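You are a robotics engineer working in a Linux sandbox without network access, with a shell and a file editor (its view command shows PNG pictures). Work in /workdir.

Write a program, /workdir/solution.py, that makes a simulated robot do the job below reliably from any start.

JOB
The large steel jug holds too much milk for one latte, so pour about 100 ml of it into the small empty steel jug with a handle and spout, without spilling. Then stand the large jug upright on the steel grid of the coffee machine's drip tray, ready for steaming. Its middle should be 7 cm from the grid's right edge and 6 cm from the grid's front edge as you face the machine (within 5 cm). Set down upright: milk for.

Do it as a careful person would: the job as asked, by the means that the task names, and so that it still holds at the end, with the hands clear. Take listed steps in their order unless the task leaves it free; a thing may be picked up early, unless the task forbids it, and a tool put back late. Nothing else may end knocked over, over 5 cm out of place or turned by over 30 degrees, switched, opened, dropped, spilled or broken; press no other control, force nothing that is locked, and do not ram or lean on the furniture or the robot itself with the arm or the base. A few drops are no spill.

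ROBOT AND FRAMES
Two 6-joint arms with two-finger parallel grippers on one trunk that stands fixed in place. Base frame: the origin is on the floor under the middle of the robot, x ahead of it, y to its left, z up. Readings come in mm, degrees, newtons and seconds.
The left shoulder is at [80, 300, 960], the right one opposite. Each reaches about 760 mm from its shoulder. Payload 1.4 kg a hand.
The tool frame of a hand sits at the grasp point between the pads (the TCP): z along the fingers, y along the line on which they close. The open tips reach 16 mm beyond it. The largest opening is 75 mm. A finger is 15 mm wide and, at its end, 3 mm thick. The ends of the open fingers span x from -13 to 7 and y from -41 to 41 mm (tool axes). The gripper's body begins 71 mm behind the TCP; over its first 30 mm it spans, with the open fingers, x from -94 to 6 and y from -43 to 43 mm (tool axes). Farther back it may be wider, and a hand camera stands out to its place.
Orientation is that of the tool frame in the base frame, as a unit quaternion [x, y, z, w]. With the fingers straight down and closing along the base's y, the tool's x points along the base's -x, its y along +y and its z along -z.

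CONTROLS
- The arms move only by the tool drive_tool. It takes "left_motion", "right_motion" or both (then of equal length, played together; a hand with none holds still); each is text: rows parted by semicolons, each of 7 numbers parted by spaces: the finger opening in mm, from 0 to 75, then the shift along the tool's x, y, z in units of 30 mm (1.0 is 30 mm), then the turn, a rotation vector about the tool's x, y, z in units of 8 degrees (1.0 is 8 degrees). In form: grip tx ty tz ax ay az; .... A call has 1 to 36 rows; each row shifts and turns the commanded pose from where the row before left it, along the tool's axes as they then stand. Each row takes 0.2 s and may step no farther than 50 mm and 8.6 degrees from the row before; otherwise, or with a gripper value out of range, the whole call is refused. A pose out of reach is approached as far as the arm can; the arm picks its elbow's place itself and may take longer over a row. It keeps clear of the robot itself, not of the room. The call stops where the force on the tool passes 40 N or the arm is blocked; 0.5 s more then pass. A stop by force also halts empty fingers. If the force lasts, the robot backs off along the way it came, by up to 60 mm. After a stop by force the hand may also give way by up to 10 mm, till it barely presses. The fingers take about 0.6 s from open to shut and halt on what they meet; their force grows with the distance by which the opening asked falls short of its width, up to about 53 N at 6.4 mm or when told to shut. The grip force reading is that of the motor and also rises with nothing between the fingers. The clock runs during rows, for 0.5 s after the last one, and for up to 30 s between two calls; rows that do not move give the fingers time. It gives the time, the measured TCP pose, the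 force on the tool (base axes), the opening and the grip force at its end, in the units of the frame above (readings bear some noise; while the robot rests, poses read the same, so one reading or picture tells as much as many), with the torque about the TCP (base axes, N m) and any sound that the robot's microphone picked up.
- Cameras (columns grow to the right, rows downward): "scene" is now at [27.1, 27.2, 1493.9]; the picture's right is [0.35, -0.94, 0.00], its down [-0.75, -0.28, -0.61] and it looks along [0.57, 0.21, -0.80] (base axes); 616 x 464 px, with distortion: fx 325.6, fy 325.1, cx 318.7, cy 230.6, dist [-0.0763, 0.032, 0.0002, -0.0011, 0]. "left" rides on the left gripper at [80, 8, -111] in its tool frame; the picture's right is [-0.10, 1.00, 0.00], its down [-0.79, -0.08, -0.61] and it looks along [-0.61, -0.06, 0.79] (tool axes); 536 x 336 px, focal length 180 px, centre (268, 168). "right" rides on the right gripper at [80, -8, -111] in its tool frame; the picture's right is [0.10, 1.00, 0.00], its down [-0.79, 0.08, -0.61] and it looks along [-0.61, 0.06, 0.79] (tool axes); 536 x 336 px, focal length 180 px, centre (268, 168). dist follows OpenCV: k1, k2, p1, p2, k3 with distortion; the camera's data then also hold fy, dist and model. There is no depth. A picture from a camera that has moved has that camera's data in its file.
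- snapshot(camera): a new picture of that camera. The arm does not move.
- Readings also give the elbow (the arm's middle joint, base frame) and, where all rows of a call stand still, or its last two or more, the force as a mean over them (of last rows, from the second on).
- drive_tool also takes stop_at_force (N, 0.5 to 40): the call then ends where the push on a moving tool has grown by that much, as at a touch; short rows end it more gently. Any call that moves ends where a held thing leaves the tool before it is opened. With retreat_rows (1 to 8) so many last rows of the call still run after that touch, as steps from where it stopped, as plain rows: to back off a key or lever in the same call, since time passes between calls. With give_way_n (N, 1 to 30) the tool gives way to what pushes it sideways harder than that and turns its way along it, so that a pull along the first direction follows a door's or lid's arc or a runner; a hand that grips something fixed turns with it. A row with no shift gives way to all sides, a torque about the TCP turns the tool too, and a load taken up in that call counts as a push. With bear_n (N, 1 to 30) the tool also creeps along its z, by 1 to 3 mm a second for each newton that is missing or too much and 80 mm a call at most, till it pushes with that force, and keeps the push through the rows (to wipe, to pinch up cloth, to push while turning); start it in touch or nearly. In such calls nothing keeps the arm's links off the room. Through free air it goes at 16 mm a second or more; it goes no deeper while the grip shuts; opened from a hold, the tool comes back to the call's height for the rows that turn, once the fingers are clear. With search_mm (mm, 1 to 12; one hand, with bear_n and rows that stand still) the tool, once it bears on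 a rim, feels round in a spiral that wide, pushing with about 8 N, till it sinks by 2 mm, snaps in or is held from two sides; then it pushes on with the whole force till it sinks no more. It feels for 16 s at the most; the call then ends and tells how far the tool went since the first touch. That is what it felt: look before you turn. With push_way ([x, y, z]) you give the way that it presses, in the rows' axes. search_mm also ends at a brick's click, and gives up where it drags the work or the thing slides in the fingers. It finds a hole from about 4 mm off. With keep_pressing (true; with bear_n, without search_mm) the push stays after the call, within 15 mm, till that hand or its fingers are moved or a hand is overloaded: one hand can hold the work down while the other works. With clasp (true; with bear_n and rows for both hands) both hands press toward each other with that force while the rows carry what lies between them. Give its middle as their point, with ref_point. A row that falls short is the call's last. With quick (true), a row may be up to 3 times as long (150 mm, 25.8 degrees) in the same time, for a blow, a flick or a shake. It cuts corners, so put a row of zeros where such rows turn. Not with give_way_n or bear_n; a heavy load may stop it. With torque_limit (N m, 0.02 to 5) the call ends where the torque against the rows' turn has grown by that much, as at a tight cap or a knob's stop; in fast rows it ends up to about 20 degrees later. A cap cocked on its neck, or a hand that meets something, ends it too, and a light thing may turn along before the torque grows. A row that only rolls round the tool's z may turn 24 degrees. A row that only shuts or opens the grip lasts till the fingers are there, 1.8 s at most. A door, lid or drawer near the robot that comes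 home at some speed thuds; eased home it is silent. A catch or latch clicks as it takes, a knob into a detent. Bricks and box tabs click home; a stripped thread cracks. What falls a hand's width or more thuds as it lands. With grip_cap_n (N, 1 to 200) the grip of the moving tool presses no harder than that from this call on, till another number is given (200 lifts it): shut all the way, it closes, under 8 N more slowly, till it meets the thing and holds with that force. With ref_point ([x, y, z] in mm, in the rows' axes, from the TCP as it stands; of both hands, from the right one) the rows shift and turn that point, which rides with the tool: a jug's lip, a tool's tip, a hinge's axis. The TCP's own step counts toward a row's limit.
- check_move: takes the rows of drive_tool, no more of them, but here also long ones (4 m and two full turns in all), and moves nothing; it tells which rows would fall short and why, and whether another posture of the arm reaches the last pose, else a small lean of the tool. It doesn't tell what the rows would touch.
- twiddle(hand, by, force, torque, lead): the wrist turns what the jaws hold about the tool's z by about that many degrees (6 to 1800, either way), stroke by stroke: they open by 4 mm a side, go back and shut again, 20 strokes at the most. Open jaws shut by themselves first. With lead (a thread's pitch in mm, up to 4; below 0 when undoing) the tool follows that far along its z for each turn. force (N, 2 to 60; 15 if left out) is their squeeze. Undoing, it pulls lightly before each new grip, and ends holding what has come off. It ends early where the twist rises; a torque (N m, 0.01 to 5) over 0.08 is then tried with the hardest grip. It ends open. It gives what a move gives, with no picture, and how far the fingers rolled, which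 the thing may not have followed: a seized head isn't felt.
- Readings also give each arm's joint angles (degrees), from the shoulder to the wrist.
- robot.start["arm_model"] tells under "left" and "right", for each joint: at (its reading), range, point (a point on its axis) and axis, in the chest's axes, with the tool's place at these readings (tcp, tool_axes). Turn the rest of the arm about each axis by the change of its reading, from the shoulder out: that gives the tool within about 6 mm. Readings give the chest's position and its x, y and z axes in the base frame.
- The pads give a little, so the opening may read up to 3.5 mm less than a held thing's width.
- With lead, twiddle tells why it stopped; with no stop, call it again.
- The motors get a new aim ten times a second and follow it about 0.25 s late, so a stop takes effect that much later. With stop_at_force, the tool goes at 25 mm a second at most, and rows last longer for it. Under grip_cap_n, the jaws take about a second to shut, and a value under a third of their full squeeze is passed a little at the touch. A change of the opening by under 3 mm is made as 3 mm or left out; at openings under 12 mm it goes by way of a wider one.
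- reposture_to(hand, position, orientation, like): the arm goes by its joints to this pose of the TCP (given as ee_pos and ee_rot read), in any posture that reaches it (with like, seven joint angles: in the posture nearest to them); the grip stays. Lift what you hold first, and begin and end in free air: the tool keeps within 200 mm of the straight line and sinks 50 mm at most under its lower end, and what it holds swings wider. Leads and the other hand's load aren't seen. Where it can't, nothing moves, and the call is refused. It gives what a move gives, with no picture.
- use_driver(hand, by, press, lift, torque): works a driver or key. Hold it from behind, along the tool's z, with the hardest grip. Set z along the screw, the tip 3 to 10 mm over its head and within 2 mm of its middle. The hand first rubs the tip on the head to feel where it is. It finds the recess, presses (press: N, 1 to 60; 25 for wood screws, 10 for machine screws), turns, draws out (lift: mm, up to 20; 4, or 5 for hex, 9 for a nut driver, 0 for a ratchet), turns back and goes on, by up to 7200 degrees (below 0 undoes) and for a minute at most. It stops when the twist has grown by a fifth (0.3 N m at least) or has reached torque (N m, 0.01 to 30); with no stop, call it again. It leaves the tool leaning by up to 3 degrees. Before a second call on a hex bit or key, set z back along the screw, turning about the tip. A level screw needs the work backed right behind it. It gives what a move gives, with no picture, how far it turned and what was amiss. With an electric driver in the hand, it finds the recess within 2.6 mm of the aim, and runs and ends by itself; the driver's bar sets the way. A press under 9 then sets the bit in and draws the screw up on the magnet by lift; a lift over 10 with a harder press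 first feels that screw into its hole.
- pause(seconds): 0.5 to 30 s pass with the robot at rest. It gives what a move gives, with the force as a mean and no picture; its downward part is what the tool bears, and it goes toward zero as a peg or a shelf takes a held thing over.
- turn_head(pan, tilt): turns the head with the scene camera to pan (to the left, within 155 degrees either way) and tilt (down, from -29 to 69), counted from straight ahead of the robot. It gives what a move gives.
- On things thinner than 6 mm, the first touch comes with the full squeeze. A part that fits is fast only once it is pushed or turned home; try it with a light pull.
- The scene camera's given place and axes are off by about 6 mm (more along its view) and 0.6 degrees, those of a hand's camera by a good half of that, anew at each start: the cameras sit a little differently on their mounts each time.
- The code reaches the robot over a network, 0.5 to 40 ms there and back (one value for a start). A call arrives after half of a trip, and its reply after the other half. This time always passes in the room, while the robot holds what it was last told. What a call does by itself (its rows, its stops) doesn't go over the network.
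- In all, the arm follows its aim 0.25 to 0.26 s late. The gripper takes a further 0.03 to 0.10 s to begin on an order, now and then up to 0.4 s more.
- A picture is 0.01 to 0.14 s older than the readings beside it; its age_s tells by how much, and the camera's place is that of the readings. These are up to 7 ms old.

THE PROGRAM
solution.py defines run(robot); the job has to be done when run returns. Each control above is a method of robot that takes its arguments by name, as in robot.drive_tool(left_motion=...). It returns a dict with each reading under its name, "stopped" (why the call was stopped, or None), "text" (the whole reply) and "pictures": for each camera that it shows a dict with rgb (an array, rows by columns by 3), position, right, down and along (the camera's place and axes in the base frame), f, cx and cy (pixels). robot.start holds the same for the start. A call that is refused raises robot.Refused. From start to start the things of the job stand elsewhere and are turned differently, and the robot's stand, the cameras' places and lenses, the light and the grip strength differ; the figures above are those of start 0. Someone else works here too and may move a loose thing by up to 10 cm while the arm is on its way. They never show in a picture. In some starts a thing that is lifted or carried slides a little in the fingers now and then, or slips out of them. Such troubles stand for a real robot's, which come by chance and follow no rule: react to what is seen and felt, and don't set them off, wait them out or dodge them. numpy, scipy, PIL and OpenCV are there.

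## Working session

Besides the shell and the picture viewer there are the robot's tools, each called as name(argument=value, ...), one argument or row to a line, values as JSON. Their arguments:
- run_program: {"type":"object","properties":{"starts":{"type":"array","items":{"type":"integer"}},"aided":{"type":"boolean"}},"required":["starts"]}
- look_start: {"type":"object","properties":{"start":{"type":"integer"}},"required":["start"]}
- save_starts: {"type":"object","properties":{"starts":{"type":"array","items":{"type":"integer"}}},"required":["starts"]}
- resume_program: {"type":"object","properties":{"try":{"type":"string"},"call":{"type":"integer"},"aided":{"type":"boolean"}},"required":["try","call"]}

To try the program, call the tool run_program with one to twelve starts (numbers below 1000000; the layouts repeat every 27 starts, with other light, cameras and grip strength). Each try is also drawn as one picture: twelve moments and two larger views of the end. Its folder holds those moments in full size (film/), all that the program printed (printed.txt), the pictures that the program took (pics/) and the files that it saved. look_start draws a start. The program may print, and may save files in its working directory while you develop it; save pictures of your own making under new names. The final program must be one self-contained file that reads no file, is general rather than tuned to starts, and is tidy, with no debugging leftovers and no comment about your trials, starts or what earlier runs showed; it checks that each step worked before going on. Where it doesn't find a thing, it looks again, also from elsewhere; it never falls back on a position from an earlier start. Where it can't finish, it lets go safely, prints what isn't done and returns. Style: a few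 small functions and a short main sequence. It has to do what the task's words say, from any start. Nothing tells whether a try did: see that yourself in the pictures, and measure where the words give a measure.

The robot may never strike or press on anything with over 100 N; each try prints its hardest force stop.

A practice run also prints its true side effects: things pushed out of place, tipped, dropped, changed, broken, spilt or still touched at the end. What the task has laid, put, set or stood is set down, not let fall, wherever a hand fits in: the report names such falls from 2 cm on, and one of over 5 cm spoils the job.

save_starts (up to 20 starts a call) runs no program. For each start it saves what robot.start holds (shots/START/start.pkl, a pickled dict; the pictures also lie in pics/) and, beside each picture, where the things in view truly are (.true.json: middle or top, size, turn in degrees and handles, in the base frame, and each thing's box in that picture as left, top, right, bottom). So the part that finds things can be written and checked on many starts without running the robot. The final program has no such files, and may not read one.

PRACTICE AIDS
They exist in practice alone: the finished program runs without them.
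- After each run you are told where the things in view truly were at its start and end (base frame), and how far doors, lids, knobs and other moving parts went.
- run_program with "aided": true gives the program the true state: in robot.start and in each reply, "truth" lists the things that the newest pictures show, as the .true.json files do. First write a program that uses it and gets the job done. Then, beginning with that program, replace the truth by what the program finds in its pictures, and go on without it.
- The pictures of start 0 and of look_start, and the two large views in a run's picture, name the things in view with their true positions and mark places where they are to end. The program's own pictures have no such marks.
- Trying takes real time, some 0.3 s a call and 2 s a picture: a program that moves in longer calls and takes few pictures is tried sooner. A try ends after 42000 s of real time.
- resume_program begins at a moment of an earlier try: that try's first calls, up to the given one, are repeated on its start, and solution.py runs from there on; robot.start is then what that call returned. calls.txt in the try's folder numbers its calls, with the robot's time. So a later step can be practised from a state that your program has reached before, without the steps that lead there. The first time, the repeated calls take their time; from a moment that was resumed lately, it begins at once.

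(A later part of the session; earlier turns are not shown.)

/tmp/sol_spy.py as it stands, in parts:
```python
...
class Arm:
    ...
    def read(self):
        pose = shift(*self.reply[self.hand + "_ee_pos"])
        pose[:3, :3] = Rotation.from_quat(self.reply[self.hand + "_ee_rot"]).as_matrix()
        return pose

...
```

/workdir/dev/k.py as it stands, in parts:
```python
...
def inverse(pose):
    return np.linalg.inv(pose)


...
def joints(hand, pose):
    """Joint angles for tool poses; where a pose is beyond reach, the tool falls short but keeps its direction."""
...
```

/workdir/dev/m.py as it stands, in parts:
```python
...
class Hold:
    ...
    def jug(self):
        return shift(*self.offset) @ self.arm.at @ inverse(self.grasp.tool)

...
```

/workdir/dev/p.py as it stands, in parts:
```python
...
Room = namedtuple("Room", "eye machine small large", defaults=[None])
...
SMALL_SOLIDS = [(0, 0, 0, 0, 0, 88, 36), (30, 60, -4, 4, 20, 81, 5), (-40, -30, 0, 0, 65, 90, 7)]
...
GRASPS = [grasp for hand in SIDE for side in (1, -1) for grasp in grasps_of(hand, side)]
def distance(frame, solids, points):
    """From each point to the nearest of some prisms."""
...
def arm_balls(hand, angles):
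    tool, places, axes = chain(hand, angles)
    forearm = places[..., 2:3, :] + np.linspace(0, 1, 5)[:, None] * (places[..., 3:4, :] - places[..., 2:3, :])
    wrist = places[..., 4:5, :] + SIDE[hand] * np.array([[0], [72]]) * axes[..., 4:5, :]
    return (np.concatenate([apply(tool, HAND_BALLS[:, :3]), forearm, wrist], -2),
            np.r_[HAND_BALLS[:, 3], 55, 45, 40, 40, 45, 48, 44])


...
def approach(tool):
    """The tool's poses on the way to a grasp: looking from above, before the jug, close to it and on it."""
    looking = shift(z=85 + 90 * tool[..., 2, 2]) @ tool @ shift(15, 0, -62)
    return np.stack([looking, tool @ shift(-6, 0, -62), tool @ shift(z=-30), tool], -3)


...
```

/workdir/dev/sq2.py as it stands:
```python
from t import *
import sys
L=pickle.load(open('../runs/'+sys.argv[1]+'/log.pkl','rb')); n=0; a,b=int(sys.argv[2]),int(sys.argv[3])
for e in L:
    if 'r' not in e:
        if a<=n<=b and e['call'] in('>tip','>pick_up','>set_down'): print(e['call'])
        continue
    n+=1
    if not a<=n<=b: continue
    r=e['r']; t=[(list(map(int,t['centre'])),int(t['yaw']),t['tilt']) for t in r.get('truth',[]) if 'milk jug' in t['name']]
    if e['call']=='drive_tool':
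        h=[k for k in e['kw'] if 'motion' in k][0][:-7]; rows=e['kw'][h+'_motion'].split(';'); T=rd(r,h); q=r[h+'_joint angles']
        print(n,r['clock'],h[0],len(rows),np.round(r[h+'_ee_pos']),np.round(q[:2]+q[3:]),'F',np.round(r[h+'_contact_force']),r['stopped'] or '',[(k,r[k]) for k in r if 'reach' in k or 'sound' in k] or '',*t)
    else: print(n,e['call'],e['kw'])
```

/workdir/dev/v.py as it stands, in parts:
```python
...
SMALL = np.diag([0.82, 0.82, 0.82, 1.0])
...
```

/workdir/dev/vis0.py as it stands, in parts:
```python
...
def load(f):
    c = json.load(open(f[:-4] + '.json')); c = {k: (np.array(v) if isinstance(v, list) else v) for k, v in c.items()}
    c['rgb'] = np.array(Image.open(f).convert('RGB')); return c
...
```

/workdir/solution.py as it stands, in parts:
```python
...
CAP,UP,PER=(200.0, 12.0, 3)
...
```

resume_program(
  try="094_start133",
  call=43,
  aided=true,
)

```text
start 133: the program ran to its end; ended at 123 s after 12 calls; force stops 0; side effects: milk jug is still touched; picture: runs/101_start133/film.png
truly, at the start (base frame, mm): milk jug middle [437.0, -71.0, 955.0], turned 161.0 degrees; small milk jug middle [526.0, 366.0, 945.0], turned 22.0 degrees; brewing spot top [792.0, 122.0, 961.0], turned -90.0 degrees; top coffee cabinet drawer middle [555.0, 100.0, 771.0], slid to 0.0 (shut 0.0, open 475.0)
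truly, at the end (base frame, mm): milk jug middle [436.0, -280.0, 956.0], turned 25.0 degrees; blue latte cup middle [747.0, -350.0, 932.0], turned 0.0 degrees; bar cloth middle [668.0, -553.0, 901.0], its own corners [[589.0, -468.0, 901.0], [584.0, -627.0, 901.0], [743.0, -634.0, 903.0], [748.0, -475.0, 901.0]], 100% lying open; top coffee cabinet drawer middle [555.0, 100.0, 771.0], slid to 0.0 (shut 0.0, open 475.0)
truly, parts that move: top coffee cabinet drawer slides from 0 (shut) to 475 (open) mm: 0 at the start, 0 to 0 on the way, 0 at the end; steam wand turns from 0 (shut) to 45 (open) degrees: -0 at the start, -0 to -0 on the way, -0 at the end; two-cup button slides from 0 (shut) to 2 (open) mm: -0 at the start, -0 to -0 on the way, -0 at the end
103.8 990.8 2.9 54.1  (1, 899.0, [45.0, 34.0, -6.0], 91)
107.1 997.4 2.9 54.5  (0, 903.0, [47.0, 38.0, -7.0], 91)
108.7 1009.0 2.9 54.0  (0, 914.0, [47.0, 39.0, -7.0], 91)
109.8 1011.0 2.9 53.9  (1, 916.0, [48.0, 39.0, -6.0], 91)
110.9 1010.3 2.9 53.7  (1, 913.0, [50.0, 39.0, -4.0], 90)
112.0 1010.5 2.9 54.0  (1, 914.0, [51.0, 39.0, -2.0], 90)
113.1 1011.9 4.2 6.4  (5, 908.0, [51.0, 43.0, -2.0], 90)
114.4 1012.1 2.9 54.0  (1, 915.0, [54.0, 39.0, -1.0], 89)
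115.9 1013.3 2.9 53.9  (1, 916.0, [53.0, 39.0, -2.0], 89)
117.6 1001.6 2.9 54.4  (2, 904.0, [53.0, 38.0, -2.0], 89)
120.7 992.7 2.9 54.2  (1, 899.0, [52.0, 36.0, -1.0], 89)
```

```bash
cd /workdir/dev; cat > mkz.py <<'E'
import pickle,sys
cap=float(sys.argv[1]); up=float(sys.argv[2]); reps=int(sys.argv[3])
L=[e for e in pickle.load(open('../runs/094_start133/log.pkl','rb')) if 'r' in e]
K=[e['kw']['left_motion'] for e in L[43:50]]
open('../solution.py','w').write('K=%r\nCAP,UP,REPS=%r\n'%(K,(cap,up,reps))+'''
import numpy as np
from scipy.spatial.transform import Rotation
def tell(r, end='\\n'):
    t=[t for t in r.get('truth', []) if t['name'] == 'milk jug']
    R=Rotation.from_quat(r['left_ee_rot']).as_matrix()
    print(r['clock'], r['left_ee_pos'][2], r['left_opening'], r['left_finger_force'], r.get('stopped') or '', t and (t[0]['tilt'], t[0]['foot_top_z'][0], (R.T@(np.array(t[0]['centre'])-r['left_ee_pos'])).round().astype(int).tolist(), round(t[0]['yaw']-np.degrees(np.arctan2(R[1,2],R[0,2])))), end=end)
def run(robot):
    tell(robot.drive_tool(left_motion=K[0], grip_cap_n=CAP))
    tell(robot.drive_tool(left_motion=K[1]))
    tell(robot.drive_tool(left_motion=';'.join([f'0 0 {-UP/150} 0 0 0 0']*5)))
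    for k in range(REPS):
        tell(robot.drive_tool(left_motion='0 0 0 0 0 0 0', grip_cap_n=3), ' | ')
        tell(robot.drive_tool(left_motion='0 0 0 0 0 0 0', grip_cap_n=CAP), ' | ')
        tell(robot.drive_tool(left_motion=';'.join(['0 0 0 0 0 0 0']*5+['0 0 0.1 0 0 0 0']*4+['0 0 -0.1 0 0 0 0']*4)))
    robot.turn_head(pan=-100, tilt=69)
''')
E
python3 mkz.py 200 8 6
```

```text
(no output)
```

resume_program(
  try="094_start133",
  call=43,
  aided=true,
)

```text
start 133: the program ran to its end; ended at 142 s after 22 calls; force stops 0; side effects: milk jug is still touched; picture: runs/102_start133/film.png
truly, at the start (base frame, mm): milk jug middle [437.0, -71.0, 955.0], turned 161.0 degrees; small milk jug middle [526.0, 366.0, 945.0], turned 22.0 degrees; brewing spot top [792.0, 122.0, 961.0], turned -90.0 degrees; top coffee cabinet drawer middle [555.0, 100.0, 771.0], slid to 0.0 (shut 0.0, open 475.0)
truly, at the end (base frame, mm): milk jug middle [513.0, -311.0, 974.0], turned 69.0 degrees; blue latte cup middle [747.0, -350.0, 932.0], turned 0.0 degrees; bar cloth middle [668.0, -553.0, 901.0], its own corners [[589.0, -468.0, 901.0], [584.0, -627.0, 901.0], [743.0, -634.0, 903.0], [748.0, -475.0, 901.0]], 100% lying open; saucer middle [850.0, -520.0, 910.0], turned -90.0 degrees; top coffee cabinet drawer middle [555.0, 100.0, 771.0], slid to 0.0 (shut 0.0, open 475.0)
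truly, parts that move: top coffee cabinet drawer slides from 0 (shut) to 475 (open) mm: 0 at the start, 0 to 0 on the way, 0 at the end; steam wand turns from 0 (shut) to 45 (open) degrees: -0 at the start, -0 to -0 on the way, -0 at the end; two-cup button slides from 0 (shut) to 2 (open) mm: -0 at the start, -0 to -0 on the way, -0 at the end; steam dial turns from 0 (shut) to 60 (open) degrees: 0 at the start, 0 to 0 on the way, 0 at the end
103.8 990.8 2.9 54.1  (1, 899.0, [45, 34, -6], 91)
107.1 997.4 2.9 54.5  (0, 903.0, [47, 38, -7], 91)
108.7 1005.4 2.9 54.0  (0, 910.0, [47, 38, -7], 91)
110.1 1006.2 6.0 7.7  (7, 899.0, [41, 43, -6], 91) | 110.8 1008.0 2.9 54.6  (0, 913.0, [46, 39, -6], 90) | 113.9 1009.4 2.9 54.2  (0, 914.0, [47, 38, -7], 91)
114.7 1009.8 5.3 7.6  (6, 904.0, [41, 43, -6], 91) | 115.9 1009.2 2.9 54.3  (0, 914.0, [47, 39, -7], 90) | 119.0 1011.4 2.9 54.2  (1, 917.0, [46, 38, -6], 90)
120.6 1010.6 6.2 7.6  (7, 902.0, [40, 45, -5], 90) | 121.3 1010.1 2.9 53.7  (0, 915.0, [47, 39, -6], 90) | 124.4 1012.0 2.9 53.5  (1, 917.0, [46, 39, -5], 90)
125.2 1011.2 5.2 7.7  (5, 906.0, [44, 42, -6], 90) | 125.9 1012.0 2.9 54.2  (1, 917.0, [47, 38, -6], 90) | 129.0 1014.4 2.9 54.5  (1, 919.0, [46, 38, -6], 90)
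130.7 1013.9 6.4 7.0  (7, 904.0, [40, 45, -5], 90) | 132.0 1011.4 2.9 54.1  (1, 917.0, [46, 38, -5], 90) | 135.1 1011.2 2.9 54.2  (1, 917.0, [46, 38, -6], 90)
136.4 1010.9 6.2 7.0  (7, 903.0, [42, 44, -6], 90) | 137.1 1010.6 2.9 54.3  (0, 915.0, [46, 39, -6], 90) | 140.2 1013.8 2.9 53.8  (1, 918.0, [46, 39, -6], 90)
```

```bash
cd /workdir/dev; python3 mkz.py 30 8 6
```

```text
(no output)
```

resume_program(
  try="094_start133",
  call=43,
  aided=true,
)

```text
start 133: the program ran to its end; ended at 140 s after 22 calls; force stops 0; side effects: milk jug is still touched; picture: runs/103_start133/film.png
truly, at the start (base frame, mm): milk jug middle [437.0, -71.0, 955.0], turned 161.0 degrees; small milk jug middle [526.0, 366.0, 945.0], turned 22.0 degrees; brewing spot top [792.0, 122.0, 961.0], turned -90.0 degrees; top coffee cabinet drawer middle [555.0, 100.0, 771.0], slid to 0.0 (shut 0.0, open 475.0)
truly, at the end (base frame, mm): milk jug middle [507.0, -311.0, 975.0], turned 63.0 degrees; blue latte cup middle [747.0, -350.0, 932.0], turned 0.0 degrees; bar cloth middle [668.0, -553.0, 901.0], its own corners [[589.0, -468.0, 901.0], [584.0, -627.0, 901.0], [743.0, -634.0, 903.0], [748.0, -475.0, 901.0]], 100% lying open; saucer middle [850.0, -520.0, 910.0], turned -90.0 degrees; top coffee cabinet drawer middle [555.0, 100.0, 771.0], slid to 0.0 (shut 0.0, open 475.0)
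truly, parts that move: top coffee cabinet drawer slides from 0 (shut) to 475 (open) mm: 0 at the start, 0 to 0 on the way, 0 at the end; steam wand turns from 0 (shut) to 45 (open) degrees: -0 at the start, -0 to -0 on the way, -0 at the end; two-cup button slides from 0 (shut) to 2 (open) mm: -0 at the start, -0 to -0 on the way, -0 at the end; steam dial turns from 0 (shut) to 60 (open) degrees: 0 at the start, 0 to 0 on the way, 0 at the end
105.0 990.9 2.9 32.7  (1, 899.0, [46, 35, -7], 90)
108.3 995.0 2.9 33.1  (0, 900.0, [48, 39, -8], 90)
110.4 1011.0 2.9 27.4  (0, 916.0, [47, 38, -11], 84)
111.1 1011.0 2.9 26.7  (0, 916.0, [47, 38, -11], 84) | 111.8 1011.0 2.9 27.0  (0, 916.0, [47, 38, -11], 84) | 114.9 1012.6 2.9 27.2  (1, 918.0, [49, 39, -11], 84)
115.6 1012.9 2.9 27.4  (1, 918.0, [49, 39, -11], 84) | 116.3 1012.9 2.9 27.3  (1, 918.0, [49, 39, -11], 84) | 119.4 1013.6 2.9 27.5  (1, 918.0, [48, 39, -11], 84)
120.1 1013.4 2.9 27.1  (1, 918.0, [48, 38, -11], 84) | 120.8 1013.4 2.9 27.8  (1, 918.0, [48, 38, -11], 84) | 124.0 1013.8 2.9 27.6  (1, 918.0, [48, 39, -11], 84)
124.7 1013.2 2.9 27.5  (1, 918.0, [48, 38, -11], 84) | 125.4 1013.2 2.9 27.1  (1, 918.0, [48, 38, -11], 84) | 128.5 1014.0 2.9 27.3  (1, 919.0, [48, 38, -11], 84)
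129.2 1014.2 2.9 27.3  (1, 919.0, [48, 38, -11], 84) | 129.9 1014.2 2.9 27.3  (1, 919.0, [48, 38, -11], 84) | 133.0 1013.8 2.9 27.2  (1, 919.0, [48, 38, -11], 84)
133.7 1013.7 2.9 27.5  (1, 919.0, [48, 38, -11], 84) | 134.5 1013.7 2.9 27.3  (1, 919.0, [48, 38, -11], 84) | 137.6 1015.2 2.9 27.1  (1, 919.0, [48, 39, -10], 84)
```

```bash
cd /workdir/dev; python3 mky.py 30 0 15
```

```text
(no output)
```

resume_program(
  try="094_start133",
  call=43,
  aided=true,
)

```text
start 133: the program ran to its end; ended at 119 s after 6 calls; force stops 0; side effects: milk jug is still touched; picture: runs/104_start133/film.png
truly, at the start (base frame, mm): milk jug middle [437.0, -71.0, 955.0], turned 161.0 degrees; small milk jug middle [526.0, 366.0, 945.0], turned 22.0 degrees; brewing spot top [792.0, 122.0, 961.0], turned -90.0 degrees; top coffee cabinet drawer middle [555.0, 100.0, 771.0], slid to 0.0 (shut 0.0, open 475.0)
truly, at the end (base frame, mm): milk jug middle [436.0, -280.0, 956.0], turned 26.0 degrees; blue latte cup middle [747.0, -350.0, 932.0], turned 0.0 degrees; bar cloth middle [668.0, -553.0, 901.0], its own corners [[589.0, -468.0, 901.0], [584.0, -627.0, 901.0], [743.0, -634.0, 903.0], [748.0, -475.0, 901.0]], 100% lying open; top coffee cabinet drawer middle [555.0, 100.0, 771.0], slid to 0.0 (shut 0.0, open 475.0)
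truly, parts that move: top coffee cabinet drawer slides from 0 (shut) to 475 (open) mm: 0 at the start, 0 to 0 on the way, 0 at the end; steam wand turns from 0 (shut) to 45 (open) degrees: -0 at the start, -0 to -0 on the way, -0 at the end
105.0 990.9 2.9 32.7  (1, 899.0, [46.0, 35.0, -7.0], 90)
108.3 995.0 2.9 33.1  (0, 900.0, [48.0, 39.0, -8.0], 90)
111.8 1000.7 2.9 32.6  (1, 903.0, [53.0, 40.0, -1.0], 90)
113.6 1001.4 2.9 32.5  (2, 905.0, [53.0, 38.0, -1.0], 90)
116.7 993.2 2.9 32.3  (1, 899.0, [51.0, 36.0, -1.0], 90)
```

```bash
cd /workdir/dev; python3 mky.py 30 1 1
```

```text
(no output)
```

resume_program(
  try="094_start133",
  call=43,
  aided=true,
)

```text
start 133: the program ran to its end; ended at 130 s after 22 calls; force stops 0; side effects: milk jug is still touched; picture: runs/105_start133/film.png
truly, at the start (base frame, mm): milk jug middle [437.0, -71.0, 955.0], turned 161.0 degrees; small milk jug middle [526.0, 366.0, 945.0], turned 22.0 degrees; brewing spot top [792.0, 122.0, 961.0], turned -90.0 degrees; top coffee cabinet drawer middle [555.0, 100.0, 771.0], slid to 0.0 (shut 0.0, open 475.0)
truly, at the end (base frame, mm): milk jug middle [437.0, -280.0, 956.0], turned 26.0 degrees; blue latte cup middle [747.0, -350.0, 932.0], turned 0.0 degrees; bar cloth middle [668.0, -553.0, 901.0], its own corners [[589.0, -468.0, 901.0], [584.0, -627.0, 901.0], [743.0, -634.0, 903.0], [748.0, -475.0, 901.0]], 100% lying open; top coffee cabinet drawer middle [555.0, 100.0, 771.0], slid to 0.0 (shut 0.0, open 475.0)
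truly, parts that move: top coffee cabinet drawer slides from 0 (shut) to 475 (open) mm: 0 at the start, 0 to 0 on the way, 0 at the end; steam wand turns from 0 (shut) to 45 (open) degrees: -0 at the start, -0 to -0 on the way, -0 at the end
105.0 990.9 2.9 32.7  (1, 899.0, [46.0, 35.0, -7.0], 90)
108.3 995.0 2.9 33.1  (0, 900.0, [48.0, 39.0, -8.0], 90)
109.8 999.2 2.9 32.6  (0, 904.0, [47.0, 38.0, -8.0], 90)
110.6 998.8 2.9 32.5  (0, 904.0, [48.0, 39.0, -7.0], 90)
111.4 998.9 2.9 32.3  (0, 903.0, [48.0, 39.0, -6.0], 90)
112.1 1001.1 2.9 32.6  (1, 905.0, [49.0, 39.0, -6.0], 90)
112.8 998.4 2.9 32.5  (1, 902.0, [49.0, 39.0, -6.0], 90)
113.6 998.6 2.9 32.6  (1, 903.0, [50.0, 38.0, -6.0], 90)
114.3 999.9 2.9 32.5  (1, 903.0, [50.0, 40.0, -5.0], 90)
115.0 998.4 2.9 32.1  (1, 902.0, [50.0, 39.0, -5.0], 90)
115.7 1000.6 2.9 32.8  (1, 904.0, [51.0, 39.0, -4.0], 90)
116.7 997.9 2.9 32.6  (1, 901.0, [51.0, 39.0, -3.0], 90)
117.4 1001.2 2.9 32.3  (1, 904.0, [50.0, 40.0, -4.0], 90)
118.1 999.4 2.9 32.3  (1, 902.0, [52.0, 39.0, -3.0], 90)
118.8 1000.5 2.9 32.7  (1, 903.0, [52.0, 39.0, -2.0], 90)
119.5 1001.2 2.9 32.4  (1, 903.0, [52.0, 40.0, -2.0], 90)
120.2 1000.9 2.9 33.1  (1, 903.0, [53.0, 40.0, -1.0], 90)
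121.0 1000.9 2.9 32.5  (1, 904.0, [53.0, 40.0, -1.0], 90)
122.5 1001.1 2.9 32.5  (1, 904.0, [53.0, 40.0, -1.0], 90)
124.2 1002.0 2.9 32.2  (2, 905.0, [53.0, 39.0, -1.0], 90)
127.4 992.8 2.9 32.6  (1, 899.0, [50.0, 36.0, -1.0], 90)
```

```bash
cd /workdir/dev; python3 mky.py 200 5 15
```

```text
(no output)
```

resume_program(
  try="094_start133",
  call=43,
  aided=true,
)

```text
start 133: the program ran to its end; ended at 121 s after 8 calls; force stops 0; side effects: milk jug is still touched; picture: runs/106_start133/film.png
truly, at the start (base frame, mm): milk jug middle [437.0, -71.0, 955.0], turned 161.0 degrees; small milk jug middle [526.0, 366.0, 945.0], turned 22.0 degrees; brewing spot top [792.0, 122.0, 961.0], turned -90.0 degrees; top coffee cabinet drawer middle [555.0, 100.0, 771.0], slid to 0.0 (shut 0.0, open 475.0)
truly, at the end (base frame, mm): milk jug middle [436.0, -282.0, 956.0], turned 27.0 degrees; blue latte cup middle [747.0, -350.0, 932.0], turned 0.0 degrees; bar cloth middle [668.0, -553.0, 901.0], its own corners [[589.0, -468.0, 901.0], [584.0, -627.0, 901.0], [743.0, -634.0, 903.0], [748.0, -475.0, 901.0]], 100% lying open; top coffee cabinet drawer middle [555.0, 100.0, 771.0], slid to 0.0 (shut 0.0, open 475.0)
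truly, parts that move: top coffee cabinet drawer slides from 0 (shut) to 475 (open) mm: 0 at the start, 0 to 0 on the way, 0 at the end; steam wand turns from 0 (shut) to 45 (open) degrees: -0 at the start, -0 to -0 on the way, -0 at the end
103.8 990.8 2.9 54.1  (1, 899.0, [45.0, 34.0, -6.0], 91)
107.1 997.4 2.9 54.5  (0, 903.0, [47.0, 38.0, -7.0], 91)
108.7 1002.6 2.9 53.8  (0, 907.0, [47.0, 38.0, -6.0], 91)
112.2 1005.1 2.9 53.3  (1, 907.0, [53.0, 40.0, -0.0], 91)
113.7 1005.5 2.9 53.6  (1, 908.0, [53.0, 39.0, -0.0], 91)
115.4 1000.7 2.9 53.9  (2, 904.0, [52.0, 38.0, -1.0], 90)
118.5 992.8 2.9 54.0  (1, 899.0, [52.0, 36.0, -0.0], 91)
```

```bash
cd /workdir/dev; python3 mky.py 200 0 3
```

```text
(no output)
```

resume_program(
  try="094_start133",
  call=43,
  aided=true,
)

```text
start 133: the program ran to its end; ended at 120 s after 10 calls; force stops 0; side effects: milk jug is still touched; picture: runs/107_start133/film.png
truly, at the start (base frame, mm): milk jug middle [437.0, -71.0, 955.0], turned 161.0 degrees; small milk jug middle [526.0, 366.0, 945.0], turned 22.0 degrees; brewing spot top [792.0, 122.0, 961.0], turned -90.0 degrees; top coffee cabinet drawer middle [555.0, 100.0, 771.0], slid to 0.0 (shut 0.0, open 475.0)
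truly, at the end (base frame, mm): milk jug middle [437.0, -281.0, 956.0], turned 27.0 degrees; blue latte cup middle [747.0, -350.0, 932.0], turned 0.0 degrees; bar cloth middle [668.0, -553.0, 901.0], its own corners [[589.0, -468.0, 901.0], [584.0, -627.0, 901.0], [743.0, -634.0, 903.0], [748.0, -475.0, 901.0]], 100% lying open; top coffee cabinet drawer middle [555.0, 100.0, 771.0], slid to 0.0 (shut 0.0, open 475.0)
truly, parts that move: top coffee cabinet drawer slides from 0 (shut) to 475 (open) mm: 0 at the start, 0 to 0 on the way, 0 at the end; steam wand turns from 0 (shut) to 45 (open) degrees: -0 at the start, -0 to -0 on the way, -0 at the end
103.8 990.8 2.9 54.1  (1, 899.0, [45.0, 34.0, -6.0], 91)
107.1 997.4 2.9 54.5  (0, 903.0, [47.0, 38.0, -7.0], 91)
108.2 998.0 2.9 54.0  (0, 902.0, [48.0, 39.0, -6.0], 90)
109.4 998.7 2.9 53.9  (1, 902.0, [50.0, 39.0, -4.0], 90)
110.5 997.9 2.9 53.7  (1, 901.0, [51.0, 40.0, -3.0], 91)
111.6 999.8 2.9 54.0  (1, 902.0, [52.0, 40.0, -2.0], 90)
112.7 1001.7 2.9 53.9  (1, 904.0, [54.0, 41.0, 0.0], 91)
114.4 999.1 2.9 54.0  (1, 902.0, [52.0, 39.0, -0.0], 90)
117.5 992.4 2.9 53.9  (1, 900.0, [51.0, 36.0, -0.0], 91)
```

```bash
cd /workdir/dev; python3 - <<'E'
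s=open('mkz.py').read()
a=s.index("        tell(robot.drive_tool(left_motion='0 0 0 0 0 0 0', grip_cap_n=3)"); b=s.index("    robot.turn_head")
s=s[:a]+"""        tell(robot.drive_tool(left_motion=f'{12+2*k} 0 0 0 0 0 0'), ' | ')
        tell(robot.drive_tool(left_motion=';'.join(['0 0 0 0 0 0 0']*8)))
"""+s[b:]
open('mkz.py','w').write(s)
E
python3 mkz.py 200 2 6
```

```text
(no output)
```

resume_program(
  try="094_start133",
  call=43,
  aided=true,
)

```text
start 133: the program ran to its end; ended at 130 s after 16 calls; force stops 0; side effects: spilled 12 ml or g; milk jug is still touched; something was spilt; picture: runs/108_start133/film.png
truly, at the start (base frame, mm): milk jug middle [437.0, -71.0, 955.0], turned 161.0 degrees; small milk jug middle [526.0, 366.0, 945.0], turned 22.0 degrees; brewing spot top [792.0, 122.0, 961.0], turned -90.0 degrees; top coffee cabinet drawer middle [555.0, 100.0, 771.0], slid to 0.0 (shut 0.0, open 475.0)
truly, at the end (base frame, mm): milk jug middle [500.0, -310.0, 979.0], turned 51.0 degrees; blue latte cup middle [747.0, -350.0, 932.0], turned 0.0 degrees; bar cloth middle [668.0, -553.0, 901.0], its own corners [[589.0, -468.0, 901.0], [584.0, -627.0, 901.0], [743.0, -634.0, 903.0], [748.0, -475.0, 901.0]], 100% lying open; saucer middle [850.0, -520.0, 910.0], turned -90.0 degrees; top coffee cabinet drawer middle [555.0, 100.0, 771.0], slid to 0.0 (shut 0.0, open 475.0)
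truly, parts that move: top coffee cabinet drawer slides from 0 (shut) to 475 (open) mm: 0 at the start, 0 to 0 on the way, 0 at the end; steam wand turns from 0 (shut) to 45 (open) degrees: -0 at the start, -0 to -0 on the way, -0 at the end; two-cup button slides from 0 (shut) to 2 (open) mm: -0 at the start, -0 to -0 on the way, -0 at the end; steam dial turns from 0 (shut) to 60 (open) degrees: 0 at the start, 0 to 0 on the way, 0 at the end
103.8 990.8 2.9 54.1  (1, 899.0, [45, 34, -6], 91)
107.1 997.4 2.9 54.5  (0, 903.0, [47, 38, -7], 91)
108.7 1001.0 2.9 53.8  (0, 906.0, [47, 39, -7], 91)
109.6 1017.2 12.5 3.9  (17, 893.0, [31, 51, -7], 91) | 112.3 1012.7 2.9 54.2  (2, 917.0, [47, 38, -6], 89)
113.2 1019.1 14.0 1.6  (18, 893.0, [31, 52, -8], 88) | 115.5 1014.6 2.9 53.9  (2, 919.0, [47, 38, -8], 87)
116.2 1021.4 16.0 1.1  (19, 894.0, [28, 54, -10], 84) | 118.5 1017.9 2.9 53.7  (3, 922.0, [47, 38, -13], 80)
119.4 1020.5 17.9 1.4  (17, 895.0, [28, 54, -12], 81) | 121.7 1015.4 2.9 53.7  (2, 920.0, [45, 38, -14], 78)
122.7 1021.6 20.0 1.7  (17, 894.0, [29, 55, -14], 78) | 125.0 1017.9 2.9 54.2  (2, 922.0, [48, 38, -16], 76)
125.9 1024.2 22.0 0.7  (18, 894.0, [30, 57, -16], 76) | 128.2 1017.9 2.9 54.0  (2, 922.0, [50, 38, -19], 72)
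```

```bash
cd /workdir/dev; python3 mkz.py 30 2 6
```

```text
(no output)
```

resume_program(
  try="094_start133",
  call=43,
  aided=true,
)

```text
start 133: the program ran to its end; ended at 133 s after 16 calls; force stops 0; side effects: milk jug is still touched; something was spilt; picture: runs/109_start133/film.png
truly, at the start (base frame, mm): milk jug middle [437.0, -71.0, 955.0], turned 161.0 degrees; small milk jug middle [526.0, 366.0, 945.0], turned 22.0 degrees; brewing spot top [792.0, 122.0, 961.0], turned -90.0 degrees; top coffee cabinet drawer middle [555.0, 100.0, 771.0], slid to 0.0 (shut 0.0, open 475.0)
truly, at the end (base frame, mm): milk jug middle [502.0, -312.0, 979.0], turned 55.0 degrees; blue latte cup middle [747.0, -350.0, 932.0], turned 0.0 degrees; bar cloth middle [668.0, -553.0, 901.0], its own corners [[589.0, -468.0, 901.0], [584.0, -627.0, 901.0], [743.0, -634.0, 903.0], [748.0, -475.0, 901.0]], 100% lying open; saucer middle [850.0, -520.0, 910.0], turned -90.0 degrees
truly, parts that move: top coffee cabinet drawer slides from 0 (shut) to 475 (open) mm: 0 at the start, 0 to 0 on the way, 0 at the end; steam wand turns from 0 (shut) to 45 (open) degrees: -0 at the start, -0 to -0 on the way, -0 at the end; two-cup button slides from 0 (shut) to 2 (open) mm: -0 at the start, -0 to -0 on the way, -0 at the end; steam dial turns from 0 (shut) to 60 (open) degrees: 0 at the start, 0 to 0 on the way, 0 at the end
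105.0 990.9 2.9 32.7  (1, 899.0, [46, 35, -7], 90)
108.3 995.0 2.9 33.1  (0, 900.0, [48, 39, -8], 90)
109.8 997.7 2.9 32.4  (0, 902.0, [46, 39, -7], 90)
110.8 1011.7 12.2 1.4  (11, 895.0, [36, 49, -7], 91) | 113.3 1006.0 2.9 32.8  (1, 911.0, [45, 38, -6], 90)
114.0 1014.0 14.0 1.2  (12, 895.0, [33, 50, -6], 91) | 116.5 1008.9 2.9 33.1  (1, 914.0, [45, 38, -7], 90)
117.4 1017.7 16.1 1.2  (15, 894.0, [30, 52, -7], 90) | 119.7 1013.8 2.9 32.8  (1, 919.0, [45, 38, -7], 89)
120.6 1018.2 18.1 1.8  (15, 894.0, [31, 53, -8], 89) | 123.3 1014.0 2.9 32.2  (2, 919.0, [47, 37, -10], 85)
124.2 1020.1 20.2 1.4  (15, 894.0, [31, 54, -10], 84) | 127.0 1013.8 2.9 32.6  (1, 919.0, [48, 38, -13], 80)
127.9 1019.9 22.1 1.3  (13, 896.0, [36, 55, -14], 80) | 130.8 1017.1 2.9 32.5  (2, 922.0, [50, 37, -16], 76)
```

```bash
cd /workdir/dev; ./mk.sh k.py v.py p.py m.py j.py; python3 sq2.py 094_start134 60 82; python3 - <<'E'
from t import *
from p import *
L=pickle.load(open('../runs/094_start134/log.pkl','rb'))
S=[e for e in L if e['call']=='<find_jugs']
for e in S[2:4]:
    room=Room(np.array([27,27,1494.]),e['machine'],e['out'][0][0]@inverse(SMALL)); jug=e['out'][1][0]
    g=GRASPS[0]; T=approach(jug@g.aim)
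    for t in T:
        c,r=arm_balls('left',joints('left',t)); d=distance(room.small,SMALL_SOLIDS,c)-r
        print(t[:3,3].round(),d.argmin(),d.min().round(1),c[d.argmin()].round(),np.sort(d)[:4].round())
    print(room.small[:3,3])
E
```

```text
60 pause {'seconds': 0.5}
61 snapshot {'camera': 'scene'}
>pick_up
62 160.0 l 36 [ 436.  107. 1084.] [  3.  13. 123. -47.  21.  91.] F [1. 0. 2.]  
63 160.7 l 1 [ 436.  107. 1084.] [  3.  13. 123. -47.  21.  91.] F [0. 1. 2.]  
64 snapshot {'camera': 'left'}
65 164.4 l 2 [ 446.  130. 1091.] [ -0.  14. 119. -41.  17.  89.] F [-2. -1. -1.]  
66 166.6 l 8 [ 444.  131. 1030.] [ -0.  24. 125. -65.  16.  88.] F [-2. -0.  7.]  
67 167.5 l 2 [ 445.  128. 1029.] [  0.  24. 125. -67.  17.  89.] F [-4.  2. 11.]  
68 168.4 l 2 [ 445.  128. 1028.] [  0.  25. 125. -67.  17.  89.] F [-4.  2. 12.]  
69 169.3 l 2 [ 446.  128. 1027.] [  0.  25. 125. -67.  17.  89.] F [-4.  2. 14.]  
70 171.7 l 9 [ 445.  129. 1091.] [ -0.  14. 119. -43.  17.  91.] F [-5. -1. -0.]  
71 179.2 l 35 [ 231.  542. 1138.] [-55. -10.  82.  71.  90.   3.] F [ 1. -0. -2.]  
72 turn_head {'pan': 5, 'tilt': 45}
73 pause {'seconds': 0.5}
74 snapshot {'camera': 'scene'}
>pick_up
75 192.2 l 36 [ 433.  109. 1088.] [  3.  13. 124. -50.  21.  94.] F [0. 1. 2.]  
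76 193.0 l 1 [ 433.  109. 1088.] [  3.  13. 124. -50.  21.  94.] F [1. 1. 2.]  
77 snapshot {'camera': 'left'}
78 196.7 l 2 [ 446.  124. 1088.] [  1.  14. 121. -46.  20.  91.] F [-4. -1.  1.]  
79 198.9 l 8 [ 446.  125. 1002.] [  1.  27. 128. -66.  20.  91.] F [1. 0. 2.]  
80 snapshot {'camera': 'left'}
81 203.0 l 6 [ 442.  103. 1007.] [  4.  27. 126. -64.  21.  91.] F [ 0.  1. -3.]  
82 203.9 l 2 [ 442.  102. 1009.] [  4.  26. 126. -63.  21.  90.] F [-0. -0. -2.]  
[ 436.  108. 1079.] 3 63.1 [ 448.  212. 1059.] [63. 64. 90. 92.]
[456. 114. 994.] 3 16.2 [468. 218. 974.] [16. 21. 22. 28.]
[460.  82. 994.] 3 13.3 [473. 186. 974.] [13. 19. 23. 29.]
[469.  53. 994.] 3 15.3 [482. 157. 974.] [15. 19. 20. 21.]
[561.8 205.3 900. ]
[ 436.  107. 1079.] 3 68.2 [ 448.  211. 1059.] [68. 69. 96. 97.]
[456. 114. 994.] 3 23.1 [468. 218. 974.] [23. 27. 28. 36.]
[460.  82. 994.] 3 19.4 [472. 186. 974.] [19. 25. 31. 35.]
[469.  53. 994.] 3 20.0 [482. 157. 974.] [20. 25. 26. 26.]
[568.2 203.  900. ]
```

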